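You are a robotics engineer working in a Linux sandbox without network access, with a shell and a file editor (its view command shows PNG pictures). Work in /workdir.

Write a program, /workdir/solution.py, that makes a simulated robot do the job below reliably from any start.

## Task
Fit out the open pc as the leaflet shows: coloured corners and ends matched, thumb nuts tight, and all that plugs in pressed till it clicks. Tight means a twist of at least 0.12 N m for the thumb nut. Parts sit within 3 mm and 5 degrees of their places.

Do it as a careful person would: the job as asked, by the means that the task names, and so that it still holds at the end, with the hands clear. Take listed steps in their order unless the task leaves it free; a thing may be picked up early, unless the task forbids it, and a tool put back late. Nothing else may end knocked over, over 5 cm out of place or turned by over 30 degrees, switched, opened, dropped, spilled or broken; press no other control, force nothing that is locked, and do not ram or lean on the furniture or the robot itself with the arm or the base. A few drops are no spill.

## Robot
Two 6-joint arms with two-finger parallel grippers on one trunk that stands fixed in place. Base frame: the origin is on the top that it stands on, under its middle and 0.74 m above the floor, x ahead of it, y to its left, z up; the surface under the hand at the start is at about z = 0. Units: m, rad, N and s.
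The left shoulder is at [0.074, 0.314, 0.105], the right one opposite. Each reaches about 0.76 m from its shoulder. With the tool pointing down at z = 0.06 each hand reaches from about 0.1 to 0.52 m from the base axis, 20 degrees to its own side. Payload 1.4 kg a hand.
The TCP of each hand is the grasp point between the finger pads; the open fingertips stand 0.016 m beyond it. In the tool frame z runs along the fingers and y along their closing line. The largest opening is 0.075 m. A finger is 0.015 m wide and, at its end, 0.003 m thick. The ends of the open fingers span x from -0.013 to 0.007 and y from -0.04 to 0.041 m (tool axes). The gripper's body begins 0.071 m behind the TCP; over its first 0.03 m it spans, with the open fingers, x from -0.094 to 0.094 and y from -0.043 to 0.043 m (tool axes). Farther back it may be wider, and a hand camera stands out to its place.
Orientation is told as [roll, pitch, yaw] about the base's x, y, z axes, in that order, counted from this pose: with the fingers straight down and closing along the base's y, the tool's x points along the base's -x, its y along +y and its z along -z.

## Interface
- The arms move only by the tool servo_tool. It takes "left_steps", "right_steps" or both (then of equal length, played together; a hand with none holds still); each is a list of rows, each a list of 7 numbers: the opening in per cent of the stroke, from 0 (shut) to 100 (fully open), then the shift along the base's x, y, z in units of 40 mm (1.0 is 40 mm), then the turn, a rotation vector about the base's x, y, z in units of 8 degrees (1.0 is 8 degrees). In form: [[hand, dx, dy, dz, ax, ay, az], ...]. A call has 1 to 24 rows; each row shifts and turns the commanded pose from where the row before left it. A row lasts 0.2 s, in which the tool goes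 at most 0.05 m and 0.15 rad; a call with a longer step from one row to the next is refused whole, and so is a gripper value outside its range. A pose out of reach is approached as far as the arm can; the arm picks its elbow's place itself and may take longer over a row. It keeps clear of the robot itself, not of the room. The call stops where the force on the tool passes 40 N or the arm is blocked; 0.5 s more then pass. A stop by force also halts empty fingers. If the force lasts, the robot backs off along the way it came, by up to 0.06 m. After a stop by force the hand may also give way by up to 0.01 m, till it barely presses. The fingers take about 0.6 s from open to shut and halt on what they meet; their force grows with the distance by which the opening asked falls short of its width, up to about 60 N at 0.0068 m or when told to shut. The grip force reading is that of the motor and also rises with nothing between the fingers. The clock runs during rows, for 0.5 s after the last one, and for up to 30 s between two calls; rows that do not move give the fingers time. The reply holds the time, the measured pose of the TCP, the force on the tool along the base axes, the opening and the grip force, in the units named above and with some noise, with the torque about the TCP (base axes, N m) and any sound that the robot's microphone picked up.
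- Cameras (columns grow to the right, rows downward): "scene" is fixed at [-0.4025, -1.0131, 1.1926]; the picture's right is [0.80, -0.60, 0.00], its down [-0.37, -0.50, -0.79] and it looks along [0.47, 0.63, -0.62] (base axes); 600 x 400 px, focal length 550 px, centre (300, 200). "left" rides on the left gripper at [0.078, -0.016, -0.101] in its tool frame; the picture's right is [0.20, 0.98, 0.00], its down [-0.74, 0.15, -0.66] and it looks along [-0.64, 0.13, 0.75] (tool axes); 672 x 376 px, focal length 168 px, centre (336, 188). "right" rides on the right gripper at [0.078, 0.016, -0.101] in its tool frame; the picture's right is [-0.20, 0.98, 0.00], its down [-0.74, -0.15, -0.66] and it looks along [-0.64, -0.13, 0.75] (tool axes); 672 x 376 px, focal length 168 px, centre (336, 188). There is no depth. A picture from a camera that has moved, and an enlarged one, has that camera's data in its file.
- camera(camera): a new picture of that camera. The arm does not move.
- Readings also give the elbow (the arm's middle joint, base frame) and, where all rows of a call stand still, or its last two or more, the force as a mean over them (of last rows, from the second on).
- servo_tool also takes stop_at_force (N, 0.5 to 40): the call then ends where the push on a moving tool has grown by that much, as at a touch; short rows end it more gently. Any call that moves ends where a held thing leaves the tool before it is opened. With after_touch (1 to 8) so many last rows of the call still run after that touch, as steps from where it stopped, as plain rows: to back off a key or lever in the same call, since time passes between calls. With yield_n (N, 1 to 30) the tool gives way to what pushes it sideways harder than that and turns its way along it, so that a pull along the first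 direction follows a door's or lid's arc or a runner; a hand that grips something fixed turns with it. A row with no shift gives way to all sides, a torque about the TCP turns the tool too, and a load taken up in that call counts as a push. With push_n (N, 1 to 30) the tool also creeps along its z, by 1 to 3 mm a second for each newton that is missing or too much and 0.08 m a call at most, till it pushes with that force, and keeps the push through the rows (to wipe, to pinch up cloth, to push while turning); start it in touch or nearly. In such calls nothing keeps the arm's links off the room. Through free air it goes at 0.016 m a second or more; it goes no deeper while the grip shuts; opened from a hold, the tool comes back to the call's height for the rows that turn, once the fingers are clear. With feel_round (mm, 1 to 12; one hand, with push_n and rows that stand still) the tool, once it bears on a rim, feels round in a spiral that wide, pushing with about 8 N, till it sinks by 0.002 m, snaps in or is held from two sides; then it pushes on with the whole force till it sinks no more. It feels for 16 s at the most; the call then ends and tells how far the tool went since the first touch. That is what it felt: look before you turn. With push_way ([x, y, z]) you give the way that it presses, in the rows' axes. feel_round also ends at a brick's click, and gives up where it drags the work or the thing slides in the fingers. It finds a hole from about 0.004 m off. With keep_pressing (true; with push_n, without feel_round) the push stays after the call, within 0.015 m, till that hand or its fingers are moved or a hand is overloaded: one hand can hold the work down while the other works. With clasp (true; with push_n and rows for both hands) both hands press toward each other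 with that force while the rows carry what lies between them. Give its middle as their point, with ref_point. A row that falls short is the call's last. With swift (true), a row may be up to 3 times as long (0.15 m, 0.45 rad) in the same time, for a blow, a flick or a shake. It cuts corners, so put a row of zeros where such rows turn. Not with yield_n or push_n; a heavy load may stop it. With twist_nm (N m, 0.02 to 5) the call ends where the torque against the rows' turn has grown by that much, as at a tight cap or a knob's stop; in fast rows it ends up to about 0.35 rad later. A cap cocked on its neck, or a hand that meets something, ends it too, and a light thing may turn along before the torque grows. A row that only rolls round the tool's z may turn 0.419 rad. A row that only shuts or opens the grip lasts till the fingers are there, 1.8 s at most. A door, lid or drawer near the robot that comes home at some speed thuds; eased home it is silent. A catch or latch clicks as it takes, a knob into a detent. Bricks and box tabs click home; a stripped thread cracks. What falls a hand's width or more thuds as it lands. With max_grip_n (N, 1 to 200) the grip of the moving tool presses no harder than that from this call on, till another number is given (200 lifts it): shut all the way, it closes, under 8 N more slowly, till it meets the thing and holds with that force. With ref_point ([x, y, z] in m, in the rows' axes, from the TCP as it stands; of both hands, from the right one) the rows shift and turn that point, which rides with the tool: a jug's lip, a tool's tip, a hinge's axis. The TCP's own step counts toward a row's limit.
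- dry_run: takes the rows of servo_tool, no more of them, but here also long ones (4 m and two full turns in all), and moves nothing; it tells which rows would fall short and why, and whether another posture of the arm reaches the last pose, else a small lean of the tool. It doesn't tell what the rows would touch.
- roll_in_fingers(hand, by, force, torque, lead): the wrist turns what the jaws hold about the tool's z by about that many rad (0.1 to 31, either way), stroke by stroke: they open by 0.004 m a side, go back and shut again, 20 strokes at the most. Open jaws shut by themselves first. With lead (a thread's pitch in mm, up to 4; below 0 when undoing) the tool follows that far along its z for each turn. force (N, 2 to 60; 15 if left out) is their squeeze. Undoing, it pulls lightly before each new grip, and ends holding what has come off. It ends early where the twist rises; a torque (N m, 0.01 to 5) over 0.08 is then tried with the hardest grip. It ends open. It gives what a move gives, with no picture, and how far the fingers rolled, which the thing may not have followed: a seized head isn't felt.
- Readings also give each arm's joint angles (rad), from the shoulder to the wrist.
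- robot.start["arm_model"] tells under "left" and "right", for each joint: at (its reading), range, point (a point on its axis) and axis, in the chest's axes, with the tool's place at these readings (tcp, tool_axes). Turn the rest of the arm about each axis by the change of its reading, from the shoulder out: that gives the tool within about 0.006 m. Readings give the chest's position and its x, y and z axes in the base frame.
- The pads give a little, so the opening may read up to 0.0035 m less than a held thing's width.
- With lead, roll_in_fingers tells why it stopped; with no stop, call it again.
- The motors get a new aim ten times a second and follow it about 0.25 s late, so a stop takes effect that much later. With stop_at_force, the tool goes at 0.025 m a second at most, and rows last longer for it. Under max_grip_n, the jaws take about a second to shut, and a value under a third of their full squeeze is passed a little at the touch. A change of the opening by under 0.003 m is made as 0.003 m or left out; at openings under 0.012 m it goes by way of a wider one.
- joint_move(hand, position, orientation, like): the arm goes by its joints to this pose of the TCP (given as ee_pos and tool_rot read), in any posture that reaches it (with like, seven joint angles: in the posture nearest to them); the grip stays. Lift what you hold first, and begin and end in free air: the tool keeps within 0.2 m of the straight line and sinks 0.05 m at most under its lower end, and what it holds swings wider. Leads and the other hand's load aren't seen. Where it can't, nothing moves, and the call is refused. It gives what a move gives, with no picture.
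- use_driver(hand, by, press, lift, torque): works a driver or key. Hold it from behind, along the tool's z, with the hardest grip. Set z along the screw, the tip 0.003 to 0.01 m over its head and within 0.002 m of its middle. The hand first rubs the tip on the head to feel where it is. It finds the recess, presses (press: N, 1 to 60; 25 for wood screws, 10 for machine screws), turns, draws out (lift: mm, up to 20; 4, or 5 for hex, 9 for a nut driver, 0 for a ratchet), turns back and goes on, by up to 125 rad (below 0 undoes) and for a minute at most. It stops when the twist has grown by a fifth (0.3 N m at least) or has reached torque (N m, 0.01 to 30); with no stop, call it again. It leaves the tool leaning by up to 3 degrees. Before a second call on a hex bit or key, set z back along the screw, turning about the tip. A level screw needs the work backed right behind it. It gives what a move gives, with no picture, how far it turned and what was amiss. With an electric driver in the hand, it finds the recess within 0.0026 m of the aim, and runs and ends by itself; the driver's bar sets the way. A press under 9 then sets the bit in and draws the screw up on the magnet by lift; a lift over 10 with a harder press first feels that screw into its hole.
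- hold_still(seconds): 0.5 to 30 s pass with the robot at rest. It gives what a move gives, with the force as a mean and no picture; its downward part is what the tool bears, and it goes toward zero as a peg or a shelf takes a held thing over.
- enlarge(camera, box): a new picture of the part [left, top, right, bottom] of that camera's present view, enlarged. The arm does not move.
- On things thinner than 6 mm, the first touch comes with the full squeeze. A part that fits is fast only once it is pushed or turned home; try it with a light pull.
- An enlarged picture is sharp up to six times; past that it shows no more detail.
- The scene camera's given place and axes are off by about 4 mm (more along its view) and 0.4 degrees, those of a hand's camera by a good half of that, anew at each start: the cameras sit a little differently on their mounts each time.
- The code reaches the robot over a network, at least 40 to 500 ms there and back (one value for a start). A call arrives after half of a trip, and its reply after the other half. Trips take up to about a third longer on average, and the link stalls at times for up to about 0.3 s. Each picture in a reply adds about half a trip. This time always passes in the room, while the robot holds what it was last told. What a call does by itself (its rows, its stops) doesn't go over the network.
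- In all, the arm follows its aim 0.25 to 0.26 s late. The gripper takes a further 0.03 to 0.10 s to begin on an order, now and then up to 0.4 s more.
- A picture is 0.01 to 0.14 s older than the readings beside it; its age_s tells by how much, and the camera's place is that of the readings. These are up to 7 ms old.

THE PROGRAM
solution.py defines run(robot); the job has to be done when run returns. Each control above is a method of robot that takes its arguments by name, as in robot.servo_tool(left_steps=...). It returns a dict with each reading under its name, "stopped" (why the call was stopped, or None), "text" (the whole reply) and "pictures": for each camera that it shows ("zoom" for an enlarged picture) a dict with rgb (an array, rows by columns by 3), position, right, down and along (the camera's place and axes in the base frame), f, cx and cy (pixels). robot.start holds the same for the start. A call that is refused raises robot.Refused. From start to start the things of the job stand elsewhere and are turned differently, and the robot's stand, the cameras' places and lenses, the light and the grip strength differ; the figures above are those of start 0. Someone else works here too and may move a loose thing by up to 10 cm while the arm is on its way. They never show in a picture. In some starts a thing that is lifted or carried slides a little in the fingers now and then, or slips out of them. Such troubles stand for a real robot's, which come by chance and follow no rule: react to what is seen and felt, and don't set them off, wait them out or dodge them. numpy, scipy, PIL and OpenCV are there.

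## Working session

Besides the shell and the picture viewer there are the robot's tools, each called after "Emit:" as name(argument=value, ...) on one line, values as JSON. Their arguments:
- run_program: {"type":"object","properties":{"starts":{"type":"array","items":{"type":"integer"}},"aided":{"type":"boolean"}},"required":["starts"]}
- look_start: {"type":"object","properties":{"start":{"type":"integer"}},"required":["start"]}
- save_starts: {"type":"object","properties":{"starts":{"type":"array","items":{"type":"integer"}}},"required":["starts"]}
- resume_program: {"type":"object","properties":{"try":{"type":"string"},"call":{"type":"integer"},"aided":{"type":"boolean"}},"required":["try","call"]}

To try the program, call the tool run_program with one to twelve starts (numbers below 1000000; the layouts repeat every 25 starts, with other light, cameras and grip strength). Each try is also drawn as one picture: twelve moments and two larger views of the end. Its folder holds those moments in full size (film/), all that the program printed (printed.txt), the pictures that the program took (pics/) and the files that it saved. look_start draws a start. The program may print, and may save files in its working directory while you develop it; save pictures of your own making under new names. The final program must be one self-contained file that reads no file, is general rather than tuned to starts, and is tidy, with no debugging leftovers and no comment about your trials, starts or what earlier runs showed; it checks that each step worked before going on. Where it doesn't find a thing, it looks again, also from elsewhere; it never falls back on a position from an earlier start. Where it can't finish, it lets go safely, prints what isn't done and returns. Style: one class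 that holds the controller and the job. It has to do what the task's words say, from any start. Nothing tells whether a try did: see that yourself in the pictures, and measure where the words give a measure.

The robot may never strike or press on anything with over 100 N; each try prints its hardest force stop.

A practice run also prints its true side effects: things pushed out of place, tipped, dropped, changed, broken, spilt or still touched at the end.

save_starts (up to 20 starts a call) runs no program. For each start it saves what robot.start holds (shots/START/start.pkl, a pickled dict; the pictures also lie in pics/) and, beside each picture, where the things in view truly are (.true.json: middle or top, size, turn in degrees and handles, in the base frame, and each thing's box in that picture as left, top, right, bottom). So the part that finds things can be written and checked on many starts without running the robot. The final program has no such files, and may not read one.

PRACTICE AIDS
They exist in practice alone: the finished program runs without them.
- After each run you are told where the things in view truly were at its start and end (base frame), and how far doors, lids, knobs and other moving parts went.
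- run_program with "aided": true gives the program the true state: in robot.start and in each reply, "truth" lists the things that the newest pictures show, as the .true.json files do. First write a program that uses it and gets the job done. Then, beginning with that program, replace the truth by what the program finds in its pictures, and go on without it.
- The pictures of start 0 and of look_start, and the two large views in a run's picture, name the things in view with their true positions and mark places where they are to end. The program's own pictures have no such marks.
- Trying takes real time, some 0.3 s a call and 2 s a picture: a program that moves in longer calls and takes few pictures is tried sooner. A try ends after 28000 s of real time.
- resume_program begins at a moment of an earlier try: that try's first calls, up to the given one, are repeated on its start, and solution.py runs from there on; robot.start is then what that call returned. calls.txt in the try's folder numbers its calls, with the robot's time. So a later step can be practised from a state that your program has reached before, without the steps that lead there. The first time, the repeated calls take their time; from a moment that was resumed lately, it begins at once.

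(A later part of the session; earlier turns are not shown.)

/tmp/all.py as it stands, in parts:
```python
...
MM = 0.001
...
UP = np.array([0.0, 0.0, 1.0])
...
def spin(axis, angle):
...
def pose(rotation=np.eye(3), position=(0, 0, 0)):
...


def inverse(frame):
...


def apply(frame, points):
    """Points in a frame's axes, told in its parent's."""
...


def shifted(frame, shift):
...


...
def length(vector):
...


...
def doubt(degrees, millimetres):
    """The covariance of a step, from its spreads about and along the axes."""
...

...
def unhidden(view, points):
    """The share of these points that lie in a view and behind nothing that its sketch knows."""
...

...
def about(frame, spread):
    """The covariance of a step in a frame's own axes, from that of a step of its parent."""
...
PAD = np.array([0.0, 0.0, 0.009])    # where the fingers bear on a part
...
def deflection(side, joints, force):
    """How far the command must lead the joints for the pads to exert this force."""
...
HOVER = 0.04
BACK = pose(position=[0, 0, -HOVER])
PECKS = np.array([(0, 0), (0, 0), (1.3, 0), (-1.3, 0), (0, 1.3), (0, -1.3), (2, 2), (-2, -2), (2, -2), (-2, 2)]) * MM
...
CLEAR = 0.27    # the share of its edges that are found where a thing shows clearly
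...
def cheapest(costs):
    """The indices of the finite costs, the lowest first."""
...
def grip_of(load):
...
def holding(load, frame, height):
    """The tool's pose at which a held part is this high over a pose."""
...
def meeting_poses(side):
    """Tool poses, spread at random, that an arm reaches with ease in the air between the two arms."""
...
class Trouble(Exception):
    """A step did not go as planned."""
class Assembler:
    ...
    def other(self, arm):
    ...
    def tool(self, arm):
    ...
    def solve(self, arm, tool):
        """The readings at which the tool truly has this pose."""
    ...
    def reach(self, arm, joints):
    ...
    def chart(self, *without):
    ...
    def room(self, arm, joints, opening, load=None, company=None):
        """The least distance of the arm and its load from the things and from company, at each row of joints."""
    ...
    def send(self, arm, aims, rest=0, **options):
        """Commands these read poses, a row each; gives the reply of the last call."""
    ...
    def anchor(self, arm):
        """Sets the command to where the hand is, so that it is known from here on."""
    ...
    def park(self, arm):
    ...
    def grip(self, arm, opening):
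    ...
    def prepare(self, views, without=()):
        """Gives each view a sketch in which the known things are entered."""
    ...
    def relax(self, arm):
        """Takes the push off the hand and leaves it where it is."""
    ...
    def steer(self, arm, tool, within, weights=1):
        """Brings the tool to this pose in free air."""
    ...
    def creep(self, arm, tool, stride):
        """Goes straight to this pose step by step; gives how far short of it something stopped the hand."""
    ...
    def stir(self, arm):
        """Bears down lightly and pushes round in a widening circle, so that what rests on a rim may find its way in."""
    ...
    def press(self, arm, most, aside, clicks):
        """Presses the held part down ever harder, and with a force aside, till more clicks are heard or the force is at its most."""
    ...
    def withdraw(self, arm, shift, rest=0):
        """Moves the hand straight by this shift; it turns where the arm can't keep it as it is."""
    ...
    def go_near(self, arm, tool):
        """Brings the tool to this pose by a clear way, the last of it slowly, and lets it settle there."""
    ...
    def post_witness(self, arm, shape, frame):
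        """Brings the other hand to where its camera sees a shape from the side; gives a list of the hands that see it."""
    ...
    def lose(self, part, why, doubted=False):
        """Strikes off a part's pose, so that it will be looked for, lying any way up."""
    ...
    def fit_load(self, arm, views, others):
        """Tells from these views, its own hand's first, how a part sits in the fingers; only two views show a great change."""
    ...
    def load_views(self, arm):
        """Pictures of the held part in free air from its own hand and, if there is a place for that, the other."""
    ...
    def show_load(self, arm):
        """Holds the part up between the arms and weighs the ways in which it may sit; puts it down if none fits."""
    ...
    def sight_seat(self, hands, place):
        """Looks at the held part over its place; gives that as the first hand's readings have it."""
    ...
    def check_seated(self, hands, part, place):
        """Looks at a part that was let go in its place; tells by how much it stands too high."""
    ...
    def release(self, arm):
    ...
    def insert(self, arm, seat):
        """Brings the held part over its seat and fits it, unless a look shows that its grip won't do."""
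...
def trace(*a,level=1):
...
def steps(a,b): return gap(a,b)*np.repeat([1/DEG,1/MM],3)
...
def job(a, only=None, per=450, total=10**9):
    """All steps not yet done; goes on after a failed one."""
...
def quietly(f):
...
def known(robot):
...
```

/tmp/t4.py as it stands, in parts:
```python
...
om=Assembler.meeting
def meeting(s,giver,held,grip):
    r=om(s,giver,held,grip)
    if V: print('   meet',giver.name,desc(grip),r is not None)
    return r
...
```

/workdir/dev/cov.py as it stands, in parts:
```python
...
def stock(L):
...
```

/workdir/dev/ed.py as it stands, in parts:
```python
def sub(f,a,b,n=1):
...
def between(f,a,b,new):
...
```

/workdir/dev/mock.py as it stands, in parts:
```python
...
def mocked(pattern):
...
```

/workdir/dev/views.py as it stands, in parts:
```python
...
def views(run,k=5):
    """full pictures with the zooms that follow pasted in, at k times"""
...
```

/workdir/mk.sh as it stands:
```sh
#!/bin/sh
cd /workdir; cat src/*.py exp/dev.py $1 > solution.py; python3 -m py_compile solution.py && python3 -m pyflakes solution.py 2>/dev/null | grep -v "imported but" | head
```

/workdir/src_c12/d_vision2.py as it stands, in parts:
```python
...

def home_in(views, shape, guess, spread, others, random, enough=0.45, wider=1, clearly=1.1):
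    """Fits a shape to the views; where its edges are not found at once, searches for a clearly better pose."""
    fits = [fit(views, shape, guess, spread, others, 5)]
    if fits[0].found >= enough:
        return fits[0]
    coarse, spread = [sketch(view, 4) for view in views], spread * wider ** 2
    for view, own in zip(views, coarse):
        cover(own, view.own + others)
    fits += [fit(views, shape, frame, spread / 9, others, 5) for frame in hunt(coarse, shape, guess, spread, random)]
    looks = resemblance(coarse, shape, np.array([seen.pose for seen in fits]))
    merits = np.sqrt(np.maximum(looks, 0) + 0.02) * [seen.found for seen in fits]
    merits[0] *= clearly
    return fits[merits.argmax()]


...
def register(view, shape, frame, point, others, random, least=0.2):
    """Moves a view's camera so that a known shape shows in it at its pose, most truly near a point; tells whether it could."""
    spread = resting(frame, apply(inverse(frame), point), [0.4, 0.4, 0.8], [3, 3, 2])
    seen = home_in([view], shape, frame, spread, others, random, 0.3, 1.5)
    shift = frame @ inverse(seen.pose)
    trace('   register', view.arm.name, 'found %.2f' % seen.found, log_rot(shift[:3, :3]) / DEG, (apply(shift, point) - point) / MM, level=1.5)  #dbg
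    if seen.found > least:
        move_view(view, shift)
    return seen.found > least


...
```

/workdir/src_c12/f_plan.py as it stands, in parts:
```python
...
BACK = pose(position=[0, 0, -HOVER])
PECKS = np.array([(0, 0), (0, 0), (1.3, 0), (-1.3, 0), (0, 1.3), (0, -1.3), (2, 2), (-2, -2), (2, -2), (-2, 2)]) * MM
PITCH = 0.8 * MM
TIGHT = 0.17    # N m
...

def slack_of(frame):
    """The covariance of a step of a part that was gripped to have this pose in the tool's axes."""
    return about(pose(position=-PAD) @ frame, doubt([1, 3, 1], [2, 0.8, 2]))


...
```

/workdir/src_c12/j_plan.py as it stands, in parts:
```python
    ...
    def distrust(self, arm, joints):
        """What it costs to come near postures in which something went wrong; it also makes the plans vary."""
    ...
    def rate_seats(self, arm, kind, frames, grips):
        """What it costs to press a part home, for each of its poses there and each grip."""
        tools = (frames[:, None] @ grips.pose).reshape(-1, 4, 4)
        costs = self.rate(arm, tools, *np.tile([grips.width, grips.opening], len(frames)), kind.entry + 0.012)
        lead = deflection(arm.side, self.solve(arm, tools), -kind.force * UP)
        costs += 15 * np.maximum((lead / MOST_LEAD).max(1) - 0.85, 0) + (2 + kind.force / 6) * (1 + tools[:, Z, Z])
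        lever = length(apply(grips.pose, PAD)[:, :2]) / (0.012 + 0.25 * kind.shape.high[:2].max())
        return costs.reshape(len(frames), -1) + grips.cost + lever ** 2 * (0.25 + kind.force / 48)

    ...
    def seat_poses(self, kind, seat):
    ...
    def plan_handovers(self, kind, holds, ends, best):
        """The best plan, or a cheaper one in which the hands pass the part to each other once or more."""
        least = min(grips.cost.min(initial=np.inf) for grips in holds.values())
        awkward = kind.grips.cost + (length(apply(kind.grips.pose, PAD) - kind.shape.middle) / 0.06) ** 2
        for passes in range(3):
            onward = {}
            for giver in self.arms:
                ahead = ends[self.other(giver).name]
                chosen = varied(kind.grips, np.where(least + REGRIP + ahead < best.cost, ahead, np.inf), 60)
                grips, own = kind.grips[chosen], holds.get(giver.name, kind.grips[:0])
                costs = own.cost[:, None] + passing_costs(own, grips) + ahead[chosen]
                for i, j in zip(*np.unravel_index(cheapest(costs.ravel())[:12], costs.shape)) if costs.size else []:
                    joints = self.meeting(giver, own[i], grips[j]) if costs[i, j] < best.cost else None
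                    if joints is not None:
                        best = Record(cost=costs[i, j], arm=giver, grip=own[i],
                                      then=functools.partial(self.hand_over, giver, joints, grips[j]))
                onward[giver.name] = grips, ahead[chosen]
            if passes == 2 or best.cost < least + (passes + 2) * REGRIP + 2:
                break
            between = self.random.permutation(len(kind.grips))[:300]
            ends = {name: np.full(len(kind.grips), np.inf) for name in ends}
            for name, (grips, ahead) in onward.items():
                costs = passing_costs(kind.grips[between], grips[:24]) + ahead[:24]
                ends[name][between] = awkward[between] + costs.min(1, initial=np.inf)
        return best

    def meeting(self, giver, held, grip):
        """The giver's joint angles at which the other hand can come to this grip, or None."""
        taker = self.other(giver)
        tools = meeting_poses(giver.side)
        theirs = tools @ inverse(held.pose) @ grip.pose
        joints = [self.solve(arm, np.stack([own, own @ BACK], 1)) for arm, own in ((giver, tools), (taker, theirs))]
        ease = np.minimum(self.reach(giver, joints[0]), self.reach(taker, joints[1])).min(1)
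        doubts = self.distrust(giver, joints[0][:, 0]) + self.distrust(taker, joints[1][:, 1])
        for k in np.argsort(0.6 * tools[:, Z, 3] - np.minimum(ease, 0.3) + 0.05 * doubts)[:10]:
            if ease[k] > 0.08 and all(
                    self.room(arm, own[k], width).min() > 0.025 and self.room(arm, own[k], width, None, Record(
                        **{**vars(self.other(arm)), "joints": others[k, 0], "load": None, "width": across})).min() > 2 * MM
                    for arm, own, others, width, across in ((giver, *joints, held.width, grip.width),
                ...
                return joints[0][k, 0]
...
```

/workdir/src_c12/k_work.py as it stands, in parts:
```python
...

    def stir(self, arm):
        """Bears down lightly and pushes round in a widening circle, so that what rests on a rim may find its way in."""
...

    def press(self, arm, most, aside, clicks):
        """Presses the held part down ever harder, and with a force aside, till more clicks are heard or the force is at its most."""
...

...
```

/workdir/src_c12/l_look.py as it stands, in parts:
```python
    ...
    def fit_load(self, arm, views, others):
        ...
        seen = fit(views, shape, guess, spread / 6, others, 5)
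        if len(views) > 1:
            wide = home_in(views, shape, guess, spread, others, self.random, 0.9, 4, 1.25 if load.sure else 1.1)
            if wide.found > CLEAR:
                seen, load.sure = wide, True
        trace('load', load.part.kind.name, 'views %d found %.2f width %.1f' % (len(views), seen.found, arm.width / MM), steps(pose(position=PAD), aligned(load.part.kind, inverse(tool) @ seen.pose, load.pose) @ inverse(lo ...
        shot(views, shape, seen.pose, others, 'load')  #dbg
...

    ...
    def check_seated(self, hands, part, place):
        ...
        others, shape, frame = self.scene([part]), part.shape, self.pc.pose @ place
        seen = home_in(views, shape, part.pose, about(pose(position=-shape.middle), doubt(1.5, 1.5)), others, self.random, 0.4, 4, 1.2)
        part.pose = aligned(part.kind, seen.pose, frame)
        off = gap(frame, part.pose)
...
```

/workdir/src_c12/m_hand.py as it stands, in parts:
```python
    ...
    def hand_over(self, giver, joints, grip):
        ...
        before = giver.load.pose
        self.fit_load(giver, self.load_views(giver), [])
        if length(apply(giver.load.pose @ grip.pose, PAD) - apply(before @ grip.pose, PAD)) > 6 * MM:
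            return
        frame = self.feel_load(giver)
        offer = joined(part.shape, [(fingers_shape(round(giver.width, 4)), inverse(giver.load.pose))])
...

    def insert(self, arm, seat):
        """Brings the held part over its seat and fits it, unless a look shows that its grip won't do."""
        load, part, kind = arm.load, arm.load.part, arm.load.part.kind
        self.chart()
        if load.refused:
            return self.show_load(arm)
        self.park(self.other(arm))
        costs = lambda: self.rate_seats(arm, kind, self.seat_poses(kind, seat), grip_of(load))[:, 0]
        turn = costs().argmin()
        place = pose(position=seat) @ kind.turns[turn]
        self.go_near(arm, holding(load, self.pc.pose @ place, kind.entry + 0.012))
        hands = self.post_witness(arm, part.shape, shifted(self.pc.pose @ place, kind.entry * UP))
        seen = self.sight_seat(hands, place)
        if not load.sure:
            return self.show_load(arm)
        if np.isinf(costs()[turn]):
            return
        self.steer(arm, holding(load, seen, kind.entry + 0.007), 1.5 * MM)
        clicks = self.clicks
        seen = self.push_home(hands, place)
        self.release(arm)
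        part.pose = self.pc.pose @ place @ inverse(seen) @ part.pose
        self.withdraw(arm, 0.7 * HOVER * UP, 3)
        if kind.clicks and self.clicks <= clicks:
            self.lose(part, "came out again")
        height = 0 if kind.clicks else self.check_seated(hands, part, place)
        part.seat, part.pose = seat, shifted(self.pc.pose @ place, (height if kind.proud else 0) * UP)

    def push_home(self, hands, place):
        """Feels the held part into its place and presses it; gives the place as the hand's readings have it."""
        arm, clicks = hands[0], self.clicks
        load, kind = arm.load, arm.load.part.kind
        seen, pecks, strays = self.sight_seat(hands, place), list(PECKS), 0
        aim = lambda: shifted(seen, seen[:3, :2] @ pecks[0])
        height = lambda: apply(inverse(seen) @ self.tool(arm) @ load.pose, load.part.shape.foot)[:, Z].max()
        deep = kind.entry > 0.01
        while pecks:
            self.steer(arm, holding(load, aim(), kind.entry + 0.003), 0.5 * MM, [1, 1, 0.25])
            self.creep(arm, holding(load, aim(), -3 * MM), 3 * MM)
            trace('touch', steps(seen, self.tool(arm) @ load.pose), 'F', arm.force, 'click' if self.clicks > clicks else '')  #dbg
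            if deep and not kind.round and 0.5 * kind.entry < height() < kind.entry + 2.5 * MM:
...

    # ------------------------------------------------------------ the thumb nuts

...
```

```bash
cd /workdir; cat dev/ed.py; cat > /tmp/e1.py <<'E'
exec(open('/workdir/dev/ed.py').read())
sub('d_vision2','''def home_in(views, shape, guess, spread, others, random, enough=0.45, wider=1, clearly=1.1):
    """Fits a shape to the views; where its edges are not found at once, searches for a clearly better pose."""''',
'''def home_in(views, shape, guess, spread, others, random, enough=0.45, wide=None, clearly=1.1):
    """Fits a shape to the views; where its edges are not found at once, searches widely for a clearly better pose."""''')
sub('d_vision2','spread * wider ** 2','spread if wide is None else wide')
sub('d_vision2','others, random, 0.3, 1.5)','others, random, 0.4, 2.25 * spread)')
sub('f_plan','''def slack_of(frame):
    """The covariance of a step of a part that was gripped to have this pose in the tool's axes."""
    return about(pose(position=-PAD) @ frame, doubt([1, 3, 1], [2, 0.8, 2]))''',
'''def slack_of(frame, slide=1):
    """The covariance of a step of a part that was gripped to have this pose in the tool's axes, and may have slid."""
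    across = math.sqrt(slide)
    return about(pose(position=-PAD) @ frame, doubt([across, 3 * slide, across], [2 * slide, 0.8 * across, 2 * slide]))''')
sub('f_plan','''PECKS = np.array([(0, 0), (0, 0), (1.3, 0), (-1.3, 0), (0, 1.3), (0, -1.3), (2, 2), (-2, -2), (2, -2), (-2, 2)]) * MM
''','''PECKS = np.array([0, 0, 1.2, 1.5]) * MM    # how far beside its seat a part is aimed, touch after touch
''')
sub('l_look','''        if len(views) > 1:
            wide = home_in(views, shape, guess, spread, others, self.random, 0.9, 4, 1.25 if load.sure else 1.1)
            if wide.found > CLEAR:
                seen, load.sure = wide, True
''','''        if any(unhidden(view, apply(guess, shape.skin)) > 0.4 for view in self.prepare(views[1:])):
            wide = home_in(views, shape, guess, spread, others, self.random, 0.9, slack_of(load.pose, 4), 1.25 if load.sure else 1.1)
            great = length(apply(wide.pose, shape.skin) - apply(guess, shape.skin)).max() > 4 * MM
            if wide.found > (0.4 if great else CLEAR):
                seen, load.sure = wide, True
''')
sub('l_look','''        seen = home_in(views, shape, part.pose, about(pose(position=-shape.middle), doubt(1.5, 1.5)), others, self.random, 0.4, 4, 1.2)
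''','''        spread = about(pose(position=-shape.middle), doubt(1.5, 1.5))
        seen = home_in(views, shape, part.pose, spread, others, self.random, 0.4, 16 * spread, 1.2)
''')
sub('m_hand','''        self.fit_load(giver, self.load_views(giver), [])
        if length''','''        self.fit_load(giver, self.load_views(giver), [])
        if not giver.load.sure:
            return self.show_load(giver)
        if length''')
between('m_hand','    def insert(self, arm, seat):','    # ------------------------------------------------------------ the thumb nuts','''    def insert(self, arm, seat):
        """Brings the held part over its seat and fits it, unless a look shows that its grip won't do."""
        load, part, kind = arm.load, arm.load.part, arm.load.part.kind
        self.chart()
        if load.refused:
            return self.show_load(arm)
        self.park(self.other(arm))
        turn = self.rate_seats(arm, kind, self.seat_poses(kind, seat), grip_of(load)).argmin()
        place = pose(position=seat) @ kind.turns[turn]
        self.go_near(arm, holding(load, self.pc.pose @ place, kind.entry + 0.012))
        hands = self.post_witness(arm, part.shape, shifted(self.pc.pose @ place, kind.entry * UP))
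        seen = self.sight_seat(hands, place)
        if not load.sure:
            return self.show_load(arm)
        if not self.can_seat(arm, place):
            return
        self.steer(arm, holding(load, seen, kind.entry + 0.007), 1.5 * MM)
        clicks = self.clicks
        seen = self.push_home(hands, place)
        self.release(arm)
        part.pose = self.pc.pose @ place @ inverse(seen) @ part.pose
        self.withdraw(arm, 0.7 * HOVER * UP, 3)
        if kind.clicks and self.clicks <= clicks:
            self.lose(part, "came out again")
        height = 0 if kind.clicks else self.check_seated(hands, part, place)
        part.seat, part.pose = seat, shifted(self.pc.pose @ place, (height if kind.proud else 0) * UP)

    def can_seat(self, arm, place):
        """Tells whether the hand has the reach and the room to bring its load, as it now sits, into this place."""
        return self.rate_seats(arm, arm.load.part.kind, (self.pc.pose @ place)[None], grip_of(arm.load)).min() < np.inf

    def lodging(self, arm, seen):
        """How high the held part stands over a place, and whether it has entered that or is on its rim."""
        kind, local = arm.load.part.kind, inverse(seen) @ self.tool(arm) @ arm.load.pose
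        height, aside = apply(local, kind.shape.foot)[:, Z].max(), length(local[:2, 3])
        near = kind.proud - 3 * MM < height < kind.entry + 2.5 * MM and aside < (2.5 if kind.round else 3.5) * MM
        entered = near and height < 0.65 * kind.entry + 0.2 * kind.proud
        trace('  seen', steps(seen, self.tool(arm) @ arm.load.pose), 'height %.1f' % (height / MM), 'F', arm.force, 'in' if entered else 'rim' if near else '')  #dbg
        return Record(height=height, entered=entered, on_rim=near and not entered)

    def push_home(self, hands, place):
        """Feels the held part into its place and presses it; gives the place as the hand's readings have it."""
        arm, clicks = hands[0], self.clicks
        load, kind = arm.load, arm.load.part.kind
        seen, presses = self.sight_seat(hands, place), 0
        for peck in PECKS:
            aim = shifted(seen, peck * spin(Z, self.random.uniform(0, 2 * math.pi))[:, X])
            self.steer(arm, holding(load, aim, kind.entry + 0.003), 0.5 * MM, [1, 1, 0.25])
            self.creep(arm, holding(load, aim, -3 * MM), 3 * MM)
            trace('touch', steps(seen, self.tool(arm) @ load.pose), 'F', arm.force, 'click' if self.clicks > clicks else '')  #dbg
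            for may_feel in (kind.force > FEEL, False):
                if self.clicks > clicks:
                    self.relax(arm)
                    return seen
                seen = self.sight_seat(hands, place)
                lodged = self.lodging(arm, seen)
                if not (may_feel and lodged.on_rim):
                    break
                self.feel_in(arm)
            if load.found < 0.2 and not kind.clicks:
                raise Trouble(f"the {kind.name} has shifted in the fingers")
            if lodged.entered or (lodged.on_rim and peck and kind.entry < 0.01):
                miss = (seen - self.tool(arm) @ load.pose)[:3, 3] * [1, 1, 0]
                self.press(arm, kind.force, 3 * miss / max(length(miss), 0.8 * MM), clicks)
                if self.clicks > clicks or not kind.clicks:
                    return seen
                presses += 1
            else:
                self.relax(arm)
            self.withdraw(arm, (kind.entry + 4 * MM - min(lodged.height, kind.entry)) * UP, 2)
            seen = self.sight_seat(hands, place)
            if presses > 1 or lodged.height > kind.entry + 2.5 * MM or not self.can_seat(arm, place):
                break
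        load.refused = True
        raise Trouble(f"the {kind.name} does not go home")

''')
between('k_work','    def stir(self, arm):','    def press(','''    def feel_in(self, arm):
        """Bears the held part on a rim and feels round till it sinks in; the command leads so that the hand keeps its tilt."""
        self.ease(arm, arm.joints + deflection(arm.side, arm.joints, -FEEL * UP), 1)
        reply = self.send(arm, np.zeros((0, 4, 4)), 2, push_n=FEEL + 2, feel_round=3, push_way=list(-UP))
        trace('felt', 'F', arm.force, {k: v for k, v in reply.items() if k not in ('text', 'pictures') and not k.startswith(('left_', 'right_', 'chest'))})  #dbg
        if not reply["halt"]:
            self.anchor(arm)
        arm.trim = np.zeros(6)

''')
sub('f_plan','PITCH = 0.8 * MM','FEEL = 8    # N, with which a part is felt into its seat\nPITCH = 0.8 * MM')
sub('j_plan','costs += 15 * np.maximum','costs += 30 * np.maximum')
sub('j_plan','self.meeting(giver, own[i], grips[j])','self.meeting(giver, kind, own[i], grips[j])')
s=open('/workdir/src/j_plan.py').read(); i=s.index('    def meeting(')
open('/workdir/src/j_plan.py','w').write(s[:i]+'''    def meeting(self, giver, kind, held, grip):
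        """The giver's joint angles at which the other hand can come to this grip, or None."""
        taker = self.other(giver)
        tools = meeting_poses(giver.side)
        theirs = tools @ inverse(held.pose) @ grip.pose
        gives, takes = (self.solve(arm, np.stack([own, own @ BACK], 1)) for arm, own in ((giver, tools), (taker, theirs)))
        ease = np.minimum(self.reach(giver, gives), self.reach(taker, takes)).min(1)
        doubts = self.distrust(giver, gives[:, 0]) + self.distrust(taker, takes[:, 1])
        load = Record(part=kind, pose=inverse(held.pose))
        for k in cheapest(np.where(ease > 0.08, 0.6 * tools[:, Z, 3] - np.minimum(ease, 0.3) + 0.05 * doubts, np.inf))[:80]:
            if self.room(giver, gives[k], held.width, load).min() > 0.025 < self.room(taker, takes[k], grip.width).min():
                posed = lambda arm, joints, width: Record(**{**vars(arm), "joints": joints, "load": None, "width": width})
                if min(self.room(giver, gives[k], held.width, None, posed(taker, takes[k, 0], grip.width)).min(),
                       self.room(taker, takes[k], grip.width, None, posed(giver, gives[k, 0], held.width)).min()) > 2 * MM:
                    return gives[k, 0]
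        return None
''')
E
python3 /tmp/e1.py; sed -i 's/def meeting(s,giver,held,grip)/def meeting(s,giver,kind,held,grip)/; s/r=om(s,giver,held,grip)/r=om(s,giver,kind,held,grip)/' /tmp/t4.py; python3 /tmp/t4.py 2>&1 | cut -c1-170 | head -30
```

```text
def sub(f,a,b,n=1):
    f='/workdir/src/'+f if '/' not in f else f
    s=open(f).read(); assert s.count(a)>=1,(f,a); open(f,'w').write(s.replace(a,b) if n==0 else s.replace(a,b,n))
def between(f,a,b,new):
    f='/workdir/src/'+f if '/' not in f else f
    s=open(f).read(); i=s.index(a); j=s.index(b,i+1) if b else len(s); open(f,'w').write(s[:i]+new+s[j:])
Traceback (most recent call last):
  File "/tmp/t4.py", line 14, in <module>
    t=time.time(); p=a.plan(part,seat); print('t %.1f'%(time.time()-t))
                     ~~~~~~^^^^^^^^^^^
  File "/tmp/all.py", line 2096, in plan
    best = planner(kind, holds, ends, best)
  File "/tmp/all.py", line 2197, in plan_handovers
    joints = self.meeting(giver, own[i], grips[j]) if costs[i, j] < best.cost else None
             ~~~~~~~~~~~~^^^^^^^^^^^^^^^^^^^^^^^^^
TypeError: meeting() missing 1 required positional argument: 'grip'Traceback (most recent call last):
  File "/tmp/e1.py", line 2, in <module>
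    sub('d_vision2','''def home_in(views, shape, guess, spread, others, random, enough=0.45, wider=1, clearly=1.1):
    ~~~^^^^^^^^^^^^^^^^^^^^^^^^^^^^^^^^^^^^^^^^^^^^^^^^^^^^^^^^^^^^^^^^^^^^^^^^^^^^^^^^^^^^^^^^^^^^^^^^^^^^^^^^^^^^
        """Fits a shape to the views; where its edges are not found at once, searches for a clearly better pose."""''',
        ^^^^^^^^^^^^^^^^^^^^^^^^^^^^^^^^^^^^^^^^^^^^^^^^^^^^^^^^^^^^^^^^^^^^^^^^^^^^^^^^^^^^^^^^^^^^^^^^^^^^^^^^^^^^^^^
    '''def home_in(views, shape, guess, spread, others, random, enough=0.45, wide=None, clearly=1.1):
    ^^^^^^^^^^^^^^^^^^^^^^^^^^^^^^^^^^^^^^^^^^^^^^^^^^^^^^^^^^^^^^^^^^^^^^^^^^^^^^^^^^^^^^^^^^^^^^^^^
        """Fits a shape to the views; where its edges are not found at once, searches widely for a clearly better pose."""''')
        ^^^^^^^^^^^^^^^^^^^^^^^^^^^^^^^^^^^^^^^^^^^^^^^^^^^^^^^^^^^^^^^^^^^^^^^^^^^^^^^^^^^^^^^^^^^^^^^^^^^^^^^^^^^^^^^^^^^^^^
  File "<string>", line 3, in sub
FileNotFoundError: [Errno 2] No such file or directory: '/workdir/src/d_vision2'
```

```bash
cd /workdir; sed -i "s#    f='/workdir/src/'+f if '/' not in f else f#    f='/workdir/src/'+f+('' if f.endswith('.py') else '.py') if '/' not in f else f#" dev/ed.py; python3 - <<'E'
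s=open('/tmp/e1.py').read()
s=s.replace("seen, presses = self.sight_seat(hands, place), 0","seen, vain = self.sight_seat(hands, place), 0")
s=s.replace("""                presses += 1
            else:
                self.relax(arm)
""","""                vain += 1
            else:
                self.relax(arm)
                vain += lodged.height > kind.entry + 2.5 * MM
""").replace("if presses > 1 or lodged.height > kind.entry + 2.5 * MM or not","if vain > 1 or not")
open('/tmp/e1.py','w').write(s)
E
python3 /tmp/e1.py; python3 /tmp/t4.py 2>&1 | cut -c1-170 | head -30
```

```text
   meet right pad [-19.4   0.   25.2] z [ 0.6  0.  -0.8] y [0. 1. 0.] w 7 True
   meet right pad [-47.    0.   26.1] z [1.  0.  0.1] y [ 0. -1.  0.] w 7 True
[118] plan memory module holds [24, 14] ends [14.1  0.4] cost 10.7 right hand_over
t 0.5
hold pad [-0.4  0.  25.1] z [-0.4  0.  -0.9] y [ 0. -1.  0.] w 7 -> pad [-47.    0.   26.1] z [1.  0.  0.1] y [ 0. -1.  0.] w 7
   meet left pad [ 0.  0. 25.] z [ 0.  0. -1.] y [0. 1. 0.] w 7 True
[118] plan memory module holds [1] ends [14.1  0.4] cost 5.3 left hand_over
t 0.1
hold pad [-47.    0.   26.1] z [1.  0.  0.1] y [ 0. -1.  0.] w 7 -> pad [ 0.  0. 25.] z [ 0.  0. -1.] y [0. 1. 0.] w 7
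[118] plan memory module holds [1] ends [14.1  0.4] cost 0.4 right insert
t 0.1
----
29 right hold pad [20.3  0.1 24.7] z [-0.2  0.  -1. ] y [-0. -1. -0.] w 7
   meet right pad [-47.    0.   26.1] z [1.  0.  0.1] y [0. 1. 0.] w 7 True
[118] plan memory module holds [1] ends [14.1  0.4] cost 9.9 right hand_over
  -> pad [-47.    0.   26.1] z [1.  0.  0.1] y [0. 1. 0.] w 7
55 left hold pad [-16.7   0.1  22.9] z [ 1.  -0.   0.2] y [0. 1. 0.] w 7
   meet left pad [20.  0. 25.] z [ 0.  0. -1.] y [0. 1. 0.] w 7 True
[118] plan memory module holds [1] ends [14.1  0.4] cost 5.4 left hand_over
  -> pad [20.  0. 25.] z [ 0.  0. -1.] y [0. 1. 0.] w 7
43
   room 12.0 end 0.9 pad [20.  0. 25.] z [ 0.  0. -1.] y [0. 1. 0.] w 7
   room 12.0 end 1.1 pad [19.9  0.  25. ] z [-0.1  0.  -1. ] y [0. 1. 0.] w 7
   room 12.0 end 5.2 pad [48.1  0.  25. ] z [ 0.1  0.  -1. ] y [0. 1. 0.] w 7
   room 12.0 end 5.2 pad [48.  0. 25.] z [ 0.  0. -1.] y [0. 1. 0.] w 7
   room 12.0 end 5.9 pad [47.9  0.  25. ] z [-0.1  0.  -1. ] y [0. 1. 0.] w 7
   room 11.2 end 5.4 pad [48.3  0.  25. ] z [ 0.3  0.  -1. ] y [0. 1. 0.] w 7
   room 6.0 end 1.0 pad [20.1  0.  25. ] z [ 0.1  0.  -1. ] y [0. 1. 0.] w 7
   room 2.0 end 0.4 pad [ 0.  0. 25.] z [ 0.  0. -1.] y [0. 1. 0.] w 7
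82 right hold pad [18.5  0.1 26.9] z [-0.8  0.   0.6] y [-0.  1. -0.] w 7
```

```bash
cd /workdir; for f in runs/043_*/log.txt; do echo "$f" | cut -c10-16; awk '/^==/{s=$2} /^Trying/{sub("Trying again: ",""); c[s" "substr($0,1,70)]++} END{for(k in c) print "   ",c[k],k}' $f | sort -k2; done; sed -n '/def find_pc/,/def calibrate/p' src/h_calib.py; grep -n "def look_for_pc" -A22 src/*.py | cut -d- -f3- | cut -c1-170
```

```text
start25
    1 4.0 the small heat sink is not where it was.
start26
    1 1.0 the large heat sink could not be got at.
    1 2.2 the left arm was held up (left hand out of reach, approached as far as
    1 3.0 the right arm was held up (right hand out of reach, approached as far 
    1 9.0 the left arm was held up (left hand out of reach, approached as far as
start28
    1 1.0 the large heat sink is not where it was.
    12 10.0 the right arm was held up (right hand out of reach, approached as far 
    1 10.0 there is no clear way for the right arm.
    13 9.0 the right arm was held up (right hand out of reach, approached as far 
    13 9.1 the right arm was held up (right hand out of reach, approached as far 
start29
    1 10.0 the power supply is not where it was.
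    1 10.0 the power supply slipped out of the fingers.
start31
    1 2.1 the left arm was held up (left hand out of reach, approached as far as
start33
    1 0.0 the processor slipped out of the fingers.
    1 3.0 the red cooler fan is not where it was.
start34
    4 10.0 the PC was not found.
    1 10.0 there is no clear way for the left arm.
    1 2.2 the thumb nut is not where it was.
    10 9.1 the PC was not found.
    1 9.1 the left arm was held up (left hand out of reach, approached as far as
    1 9.1 the left arm was held up (stopped in row 19 (left hand): the arm was b
    1 9.1 the seat of the disk drive could not be made out.
start37
    1 2.3 the thumb nut could not be got at.
    1 2.3 the thumb nut slipped out of the fingers.
    1 7.0 the network card slipped out of the fingers.
    1 8.0 the graphics card was missed by the fingers.
start38
start39
    1 2.3 the thumb nut could not be got at.
    1 6.0 the memory module was missed by the fingers.
    1 6.0 the right arm was held up (right hand out of reach, approached as far 
    2 6.0 the right hand could not get at the memory module.
start40
    1 2.0 the thumb nut is not where it was.
start41
    def find_pc(self, views, former=None):
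        """The PC's rough pose, found from its large green board and its former pose."""
        boards = []
        for view in views:
            tone = tones(view.rgb, view.white)
            green = cv2.morphologyEx(np.uint8((tone[..., 1] < -0.25) & (tone[..., 2] < -0.12)), cv2.MORPH_CLOSE,
                                     np.ones((7, 7)))
            rows, columns = np.nonzero(green[::4, ::4])
            boards.append(on_level(view, 4.0 * np.c_[columns, rows], 0.012))
        cells = np.int32((np.concatenate(boards)[:, :2] - MAP_LOW) / 0.01)
        cells = cells[(cells >= 0).all(1) & (cells < MAP_SIZE // 5).all(1)]
        seen = np.zeros(MAP_SIZE // 5, np.float32)
        seen[cells[:, 0], cells[:, 1]] = 1
        crowd = cv2.GaussianBlur(cv2.blur(seen, (19, 19)), (0, 0), 2)
        middle = np.r_[MAP_LOW + (np.array(np.unravel_index(crowd.argmax(), crowd.shape)) + 0.5) * 0.01, 0]
        turns = spin(Z, np.array([0, 0.2, -0.2, 0.4, -0.4, 0.6, -0.6]))
        guesses = [] if former is None else [former, pose(former[:3, :3], middle - former[:3, :3] @ [0, 0.04, 0])]
        best = Record(found=0)
        for guess in guesses + list(pose(turns, middle - turns @ [0, 0.04, 0])):
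            for view in sorted(views, key=lambda v: -shown(v, apply(guess, self.pc.shape.skin)))[:3]:
                best = max(best, fit([view], self.pc.shape, guess, doubt(3, 14), rounds=5), key=lambda r: r.found)
            if best.found > (0.3 if former is None else 0.22):
                return level(best.pose)
        raise Trouble("the PC was not found")

    def calibrate(self):
src/i_find.py:138:    def look_for_pc(self):
        """Finds the PC anew after it was not seen at its place."""
        corners = np.array([(x, y, 0.03) for x in np.linspace(-0.15, 0.15, 7) for y in np.linspace(-0.2, 0.2, 9)])
        views = self.survey(apply(self.pc.pose, corners), 3)
        self.move_pc(self.find_pc(views, self.pc.pose))
        self.pc.astray = False

    def map_clutter(self, views, seen):
        """Raises the ground outside the work area, and at the places seen where unknown things stand."""
        cells = np.stack(np.meshgrid(*[np.arange(0, n, 2) for n in MAP_SIZE], indexing="ij"), -1)
        places = np.dstack([MAP_LOW + (cells + 1) * CELL, 0 * cells[..., 0]])
        heights = np.where(self.workable(places) | (np.abs(places[..., Y]) < 0.25), self.clutter * ~seen(places), 0.09)
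        free = seen(places) & (room_over(relief(self.scene(), self.fixtures), places + 6 * MM * UP, 9) > 8 * MM)
        heights[free] = clutter([view.sketch for view in views], places[free])
        heights = cv2.morphologyEx(np.float32(heights), cv2.MORPH_OPEN, np.ones((2, 2)))
        self.clutter = cv2.morphologyEx(heights, cv2.MORPH_CLOSE, np.ones((3, 3)))
        self.ground = np.maximum(self.fixtures, np.kron(self.clutter, np.ones((2, 2), np.float32)))
        self.chart()
```

```bash
cd /workdir
cat > exp/t1.py <<'E'
def go(robot):
    a=known(robot)
    return job(a,[0,1,(2,0),(2,1)] if a.start_no in (31,40,23,27) else [6,(9,0),(9,1),7],260,430)
def run(robot):
    quietly(lambda: go(robot))
E
./mk.sh exp/t1.py; cat dev/mock.py | head -60; cat > /tmp/m1.py <<'E'
exec(open('/workdir/dev/mock.py').read())
os.makedirs('/tmp/mk',exist_ok=True); os.chdir('/tmp/mk')
a,m=mocked('043_start26/state_*stock.pkl'); print(job(a,[(6,0)],300,600))
E
timeout 550 python3 /tmp/m1.py 2>&1 | grep -v "   press\|anchored" | tail -25 | cut -c1-170
```

```text
# flow test without the simulator: ideal arms, pictures drawn from the models
exec(open('/workdir/dev/all.py').read())
import copy
class Mock:
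    class Refused(Exception): pass
    def __init__(s,a):
        s.a=a; s.cmd={x.name:chain(x.side,x.joints).tool for x in a.arms}; s.w={x.name:x.width for x in a.arms}; s.held={x.name:None for x in a.arms}
        s.world=[Record(shape=t.shape,pose=t.pose.copy(),kind=t.kind,inn=False) for t in [a.pc]+a.things if t.pose is not None]; s.turn=0; s.start=s.reply()
    def tool(s,x): return s.a.links(x,unchain(x.side,s.cmd[x.name])).tool
    def reply(s,**k):
        r=dict(stopped=None,time_s=0,**k)
        for x in s.a.arms:
            T=s.cmd[x.name]; n=x.name
            r.update({n+'_ee_pos':T[:3,3],n+'_tool_rot':Rotation.from_matrix(T[:3,:3]@DOWNWARD).as_euler('xyz'),n+'_joint angles':np.insert(unchain(x.side,T),2,0),n+'_gripper_width':s.w[n],n+'_wrist_force':[0,0,0],n+'_ft_torque':[0,0,0]})
        return r
    def seat(s,t):
        P=s.world[0].pose
        for q in t.kind.seats:
            if length(apply(P,q)-t.pose[:3,3])<.006+t.kind.proud: return aligned(t.kind,P@pose(position=q),t.pose)
    def servo_tool(s,twist_nm=None,**k):
        (key,rows),=k.items(); n=key[:-6]; x=s.a.arms[n=='right']; out={}
        assert 1<=len(rows)<=24
        for r in rows:
            if length(np.array(r[1:4]))*.04>.05 or length(np.array(r[4:]))*8*DEG>.15: raise s.Refused('long row')
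        for r in rows:
            T=s.cmd[n]; s.cmd[n]=pose(exp_rot(np.array(r[4:])*8*DEG)@T[:3,:3],T[:3,3]+np.array(r[1:4])*.04); T=s.tool(x); o=r[0]/100*STROKE
            if o>0: s.w[n]=o; s.held[n]=None
            elif not s.held[n]:
                s.w[n]=0
                for t in s.world[1:]:
                    if t.kind and len(t.kind.seats):
                        p=apply(inverse(T)@t.pose,skin(t.shape.solids,.002)); p=p[(np.abs(p[:,0])<.007)&(np.abs(p[:,2]-.006)<.01)&(np.abs(p[:,1])<.04)]
                        if len(p): s.w[n]=np.ptp(p[:,1])-.001; s.held[n]=(t,inverse(T)@t.pose)
            if s.held[n] and not twist_nm:
                t,F=s.held[n]; t.pose=T@F; q=s.seat(t)
                if q is not None and t.pose[2,3]<q[2,3]+t.kind.proud:
                    d=q[2,3]+t.kind.proud-t.pose[2,3]; t.pose=shifted(t.pose,d*UP); s.held[n]=(t,inverse(T)@t.pose) if 0 else s.held[n]
                    if t.kind.clicks and not t.inn: t.inn=True; out['heard']='snap'
        r=s.reply(**out)
        if twist_nm:
            t=s.held[n][0]; q=s.seat(t); t.pose[2,3]=max(q[2,3],t.pose[2,3]-.001)
            if t.pose[2,3]<=q[2,3]: r['stopped']='the torque grew'
        return r
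    def joint_move(s,hand,position,orientation,like): s.cmd[hand]=pose(Rotation.from_euler('xyz',orientation).as_matrix()@DOWNWARD,position); return s.reply()
    def hold_still(s,seconds): return s.reply()
    def enlarge(s,camera,box):
        x=s.a.arms[camera=='right']; L=x.lens; z=L.size[0]/(box[2]-box[0]); T=s.tool(x); E=T@x.mount; o=s.a.other(x)
        v=Record(f=L.f*z,centre=(L.centre-box[:2])*z,size=L.size); px=pixel_grid(L.size,1).reshape(-1,2)
        scene=[(t.shape,t.pose) for t in s.world]+[(fingers_shape(round(s.w[x.name],4)),T),(hand_shape(o.side,round(s.w[o.name],4)),s.tool(o))]
        h=cast(v,[(sh,inverse(E)@f) for sh,f in scene],px); P=PAINT_TABLE[np.where(h.thing<0,1,np.where(h.paint==0,2,h.paint))]
        b=P[:,0]+.25*(h.normal@E[:3,:3].T)@[.5,.3,.8]; g=b-(P[:,1]+P[:,2])/3
        rgb=np.clip((np.exp(np.c_[g+P[:,1],g,g+P[:,2]])*1.08-.08)*x.white,0,255).reshape(L.size[1],L.size[0],3).astype(np.uint8)
        C=s.cmd[x.name]@x.given_mount
        return dict(pictures=dict(zoom=dict(rgb=rgb,f=v.f,cx=v.centre[0],cy=v.centre[1],position=C[:3,3],along=C[:3,2],down=C[:3,1])))
def mocked(pattern):
    a=load(pattern); m=Mock(a); a.robot=Counter(m); a.note(m.start)
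    for x in a.arms: x.aim=m.cmd[x.name]
    os.makedirs('/tmp/mock',exist_ok=True); os.chdir('/tmp/mock'); return a,m
[0] plan memory module holds [24, 14] ends [14.1  0.4] cost 10.3 right hand_over
[4] inspect memory module found 0.71 merit 0.52 [-0.   0.  -0.1  0.1  1.1  0.1] at [244.4 166.2  11.1] rivals 0.30 0.49
[12] load memory module views 1 found 0.79 width 5.6 [ 0.   0.  -0.  -0.1  0.   0. ]
[12] plan memory module holds [1] ends [14.1  0.4] cost 9.9 right hand_over
[18]    register left found 0.68 [-0.  0. -0.] [-1.  0.  0.]
[18] load memory module views 2 found 0.85 width 5.6 [-0. -0. -0. -0.  0. -0.]
[22] offer found 0.57 [ 0.  -0.  -0.1  0.1  0.1  0.1]
[26] offer found 0.58 [-0.   0.   0.1 -0.4  0.9 -0.1]
[34] load memory module views 1 found 0.60 width 5.6 [-0. -0.  0. -0.  0.  0.]
[34] plan memory module holds [1] ends [14.1  0.4] cost 4.9 left hand_over
[40]    register right found 0.65 [0.  0.  0.2] [-0.8 -0.2 -0. ]
[40] load memory module views 2 found 0.78 width 5.6 [ 0.   0.  -0.1  0.   0.   0.3]
[43] offer found 0.65 [ 0.   0.1  0.  -0.9 -0.8 -0.4]
[47] offer found 0.65 [ 0.1  0.  -0.2  1.1  0.5  0.8]
[55] load memory module views 1 found 0.70 width 5.7 [-0.1 -0.1 -0.1  0.2  0.  -0. ]
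[55] plan memory module holds [1] ends [14.1  0.4] cost 0.4 right insert
[61]    register right found 0.75 [-0.   0.  -0.1] [ 0.3 -0.8 -0.2]
[62]    register left found 0.75 [ 0.   0.  -0.1] [-1.1 -0.6 -0.1]
[62] load memory module views 2 found 0.85 width 5.7 [-0.1 -0.1 -0.   0.   0.  -0.1]
[64]    register right found 0.75 [-0.  0. -0.] [-0.  -0.1 -0.2]
[65]    register left found 0.71 [ 0.   0.  -0.1] [-1.1 -0.7 -0.2]
[65] load memory module views 2 found 0.80 width 5.7 [ 0. -0. -0.  0.  0. -0.]
[70] touch [-0.  -0.   0.  -0.   0.  -2.5] F [0 0 0] click
audit pct 50 90 99 [0. 0. 0. 0. 0. 0.]
RESULT 6.0:73 calls 80 time 0 cpu 23
```

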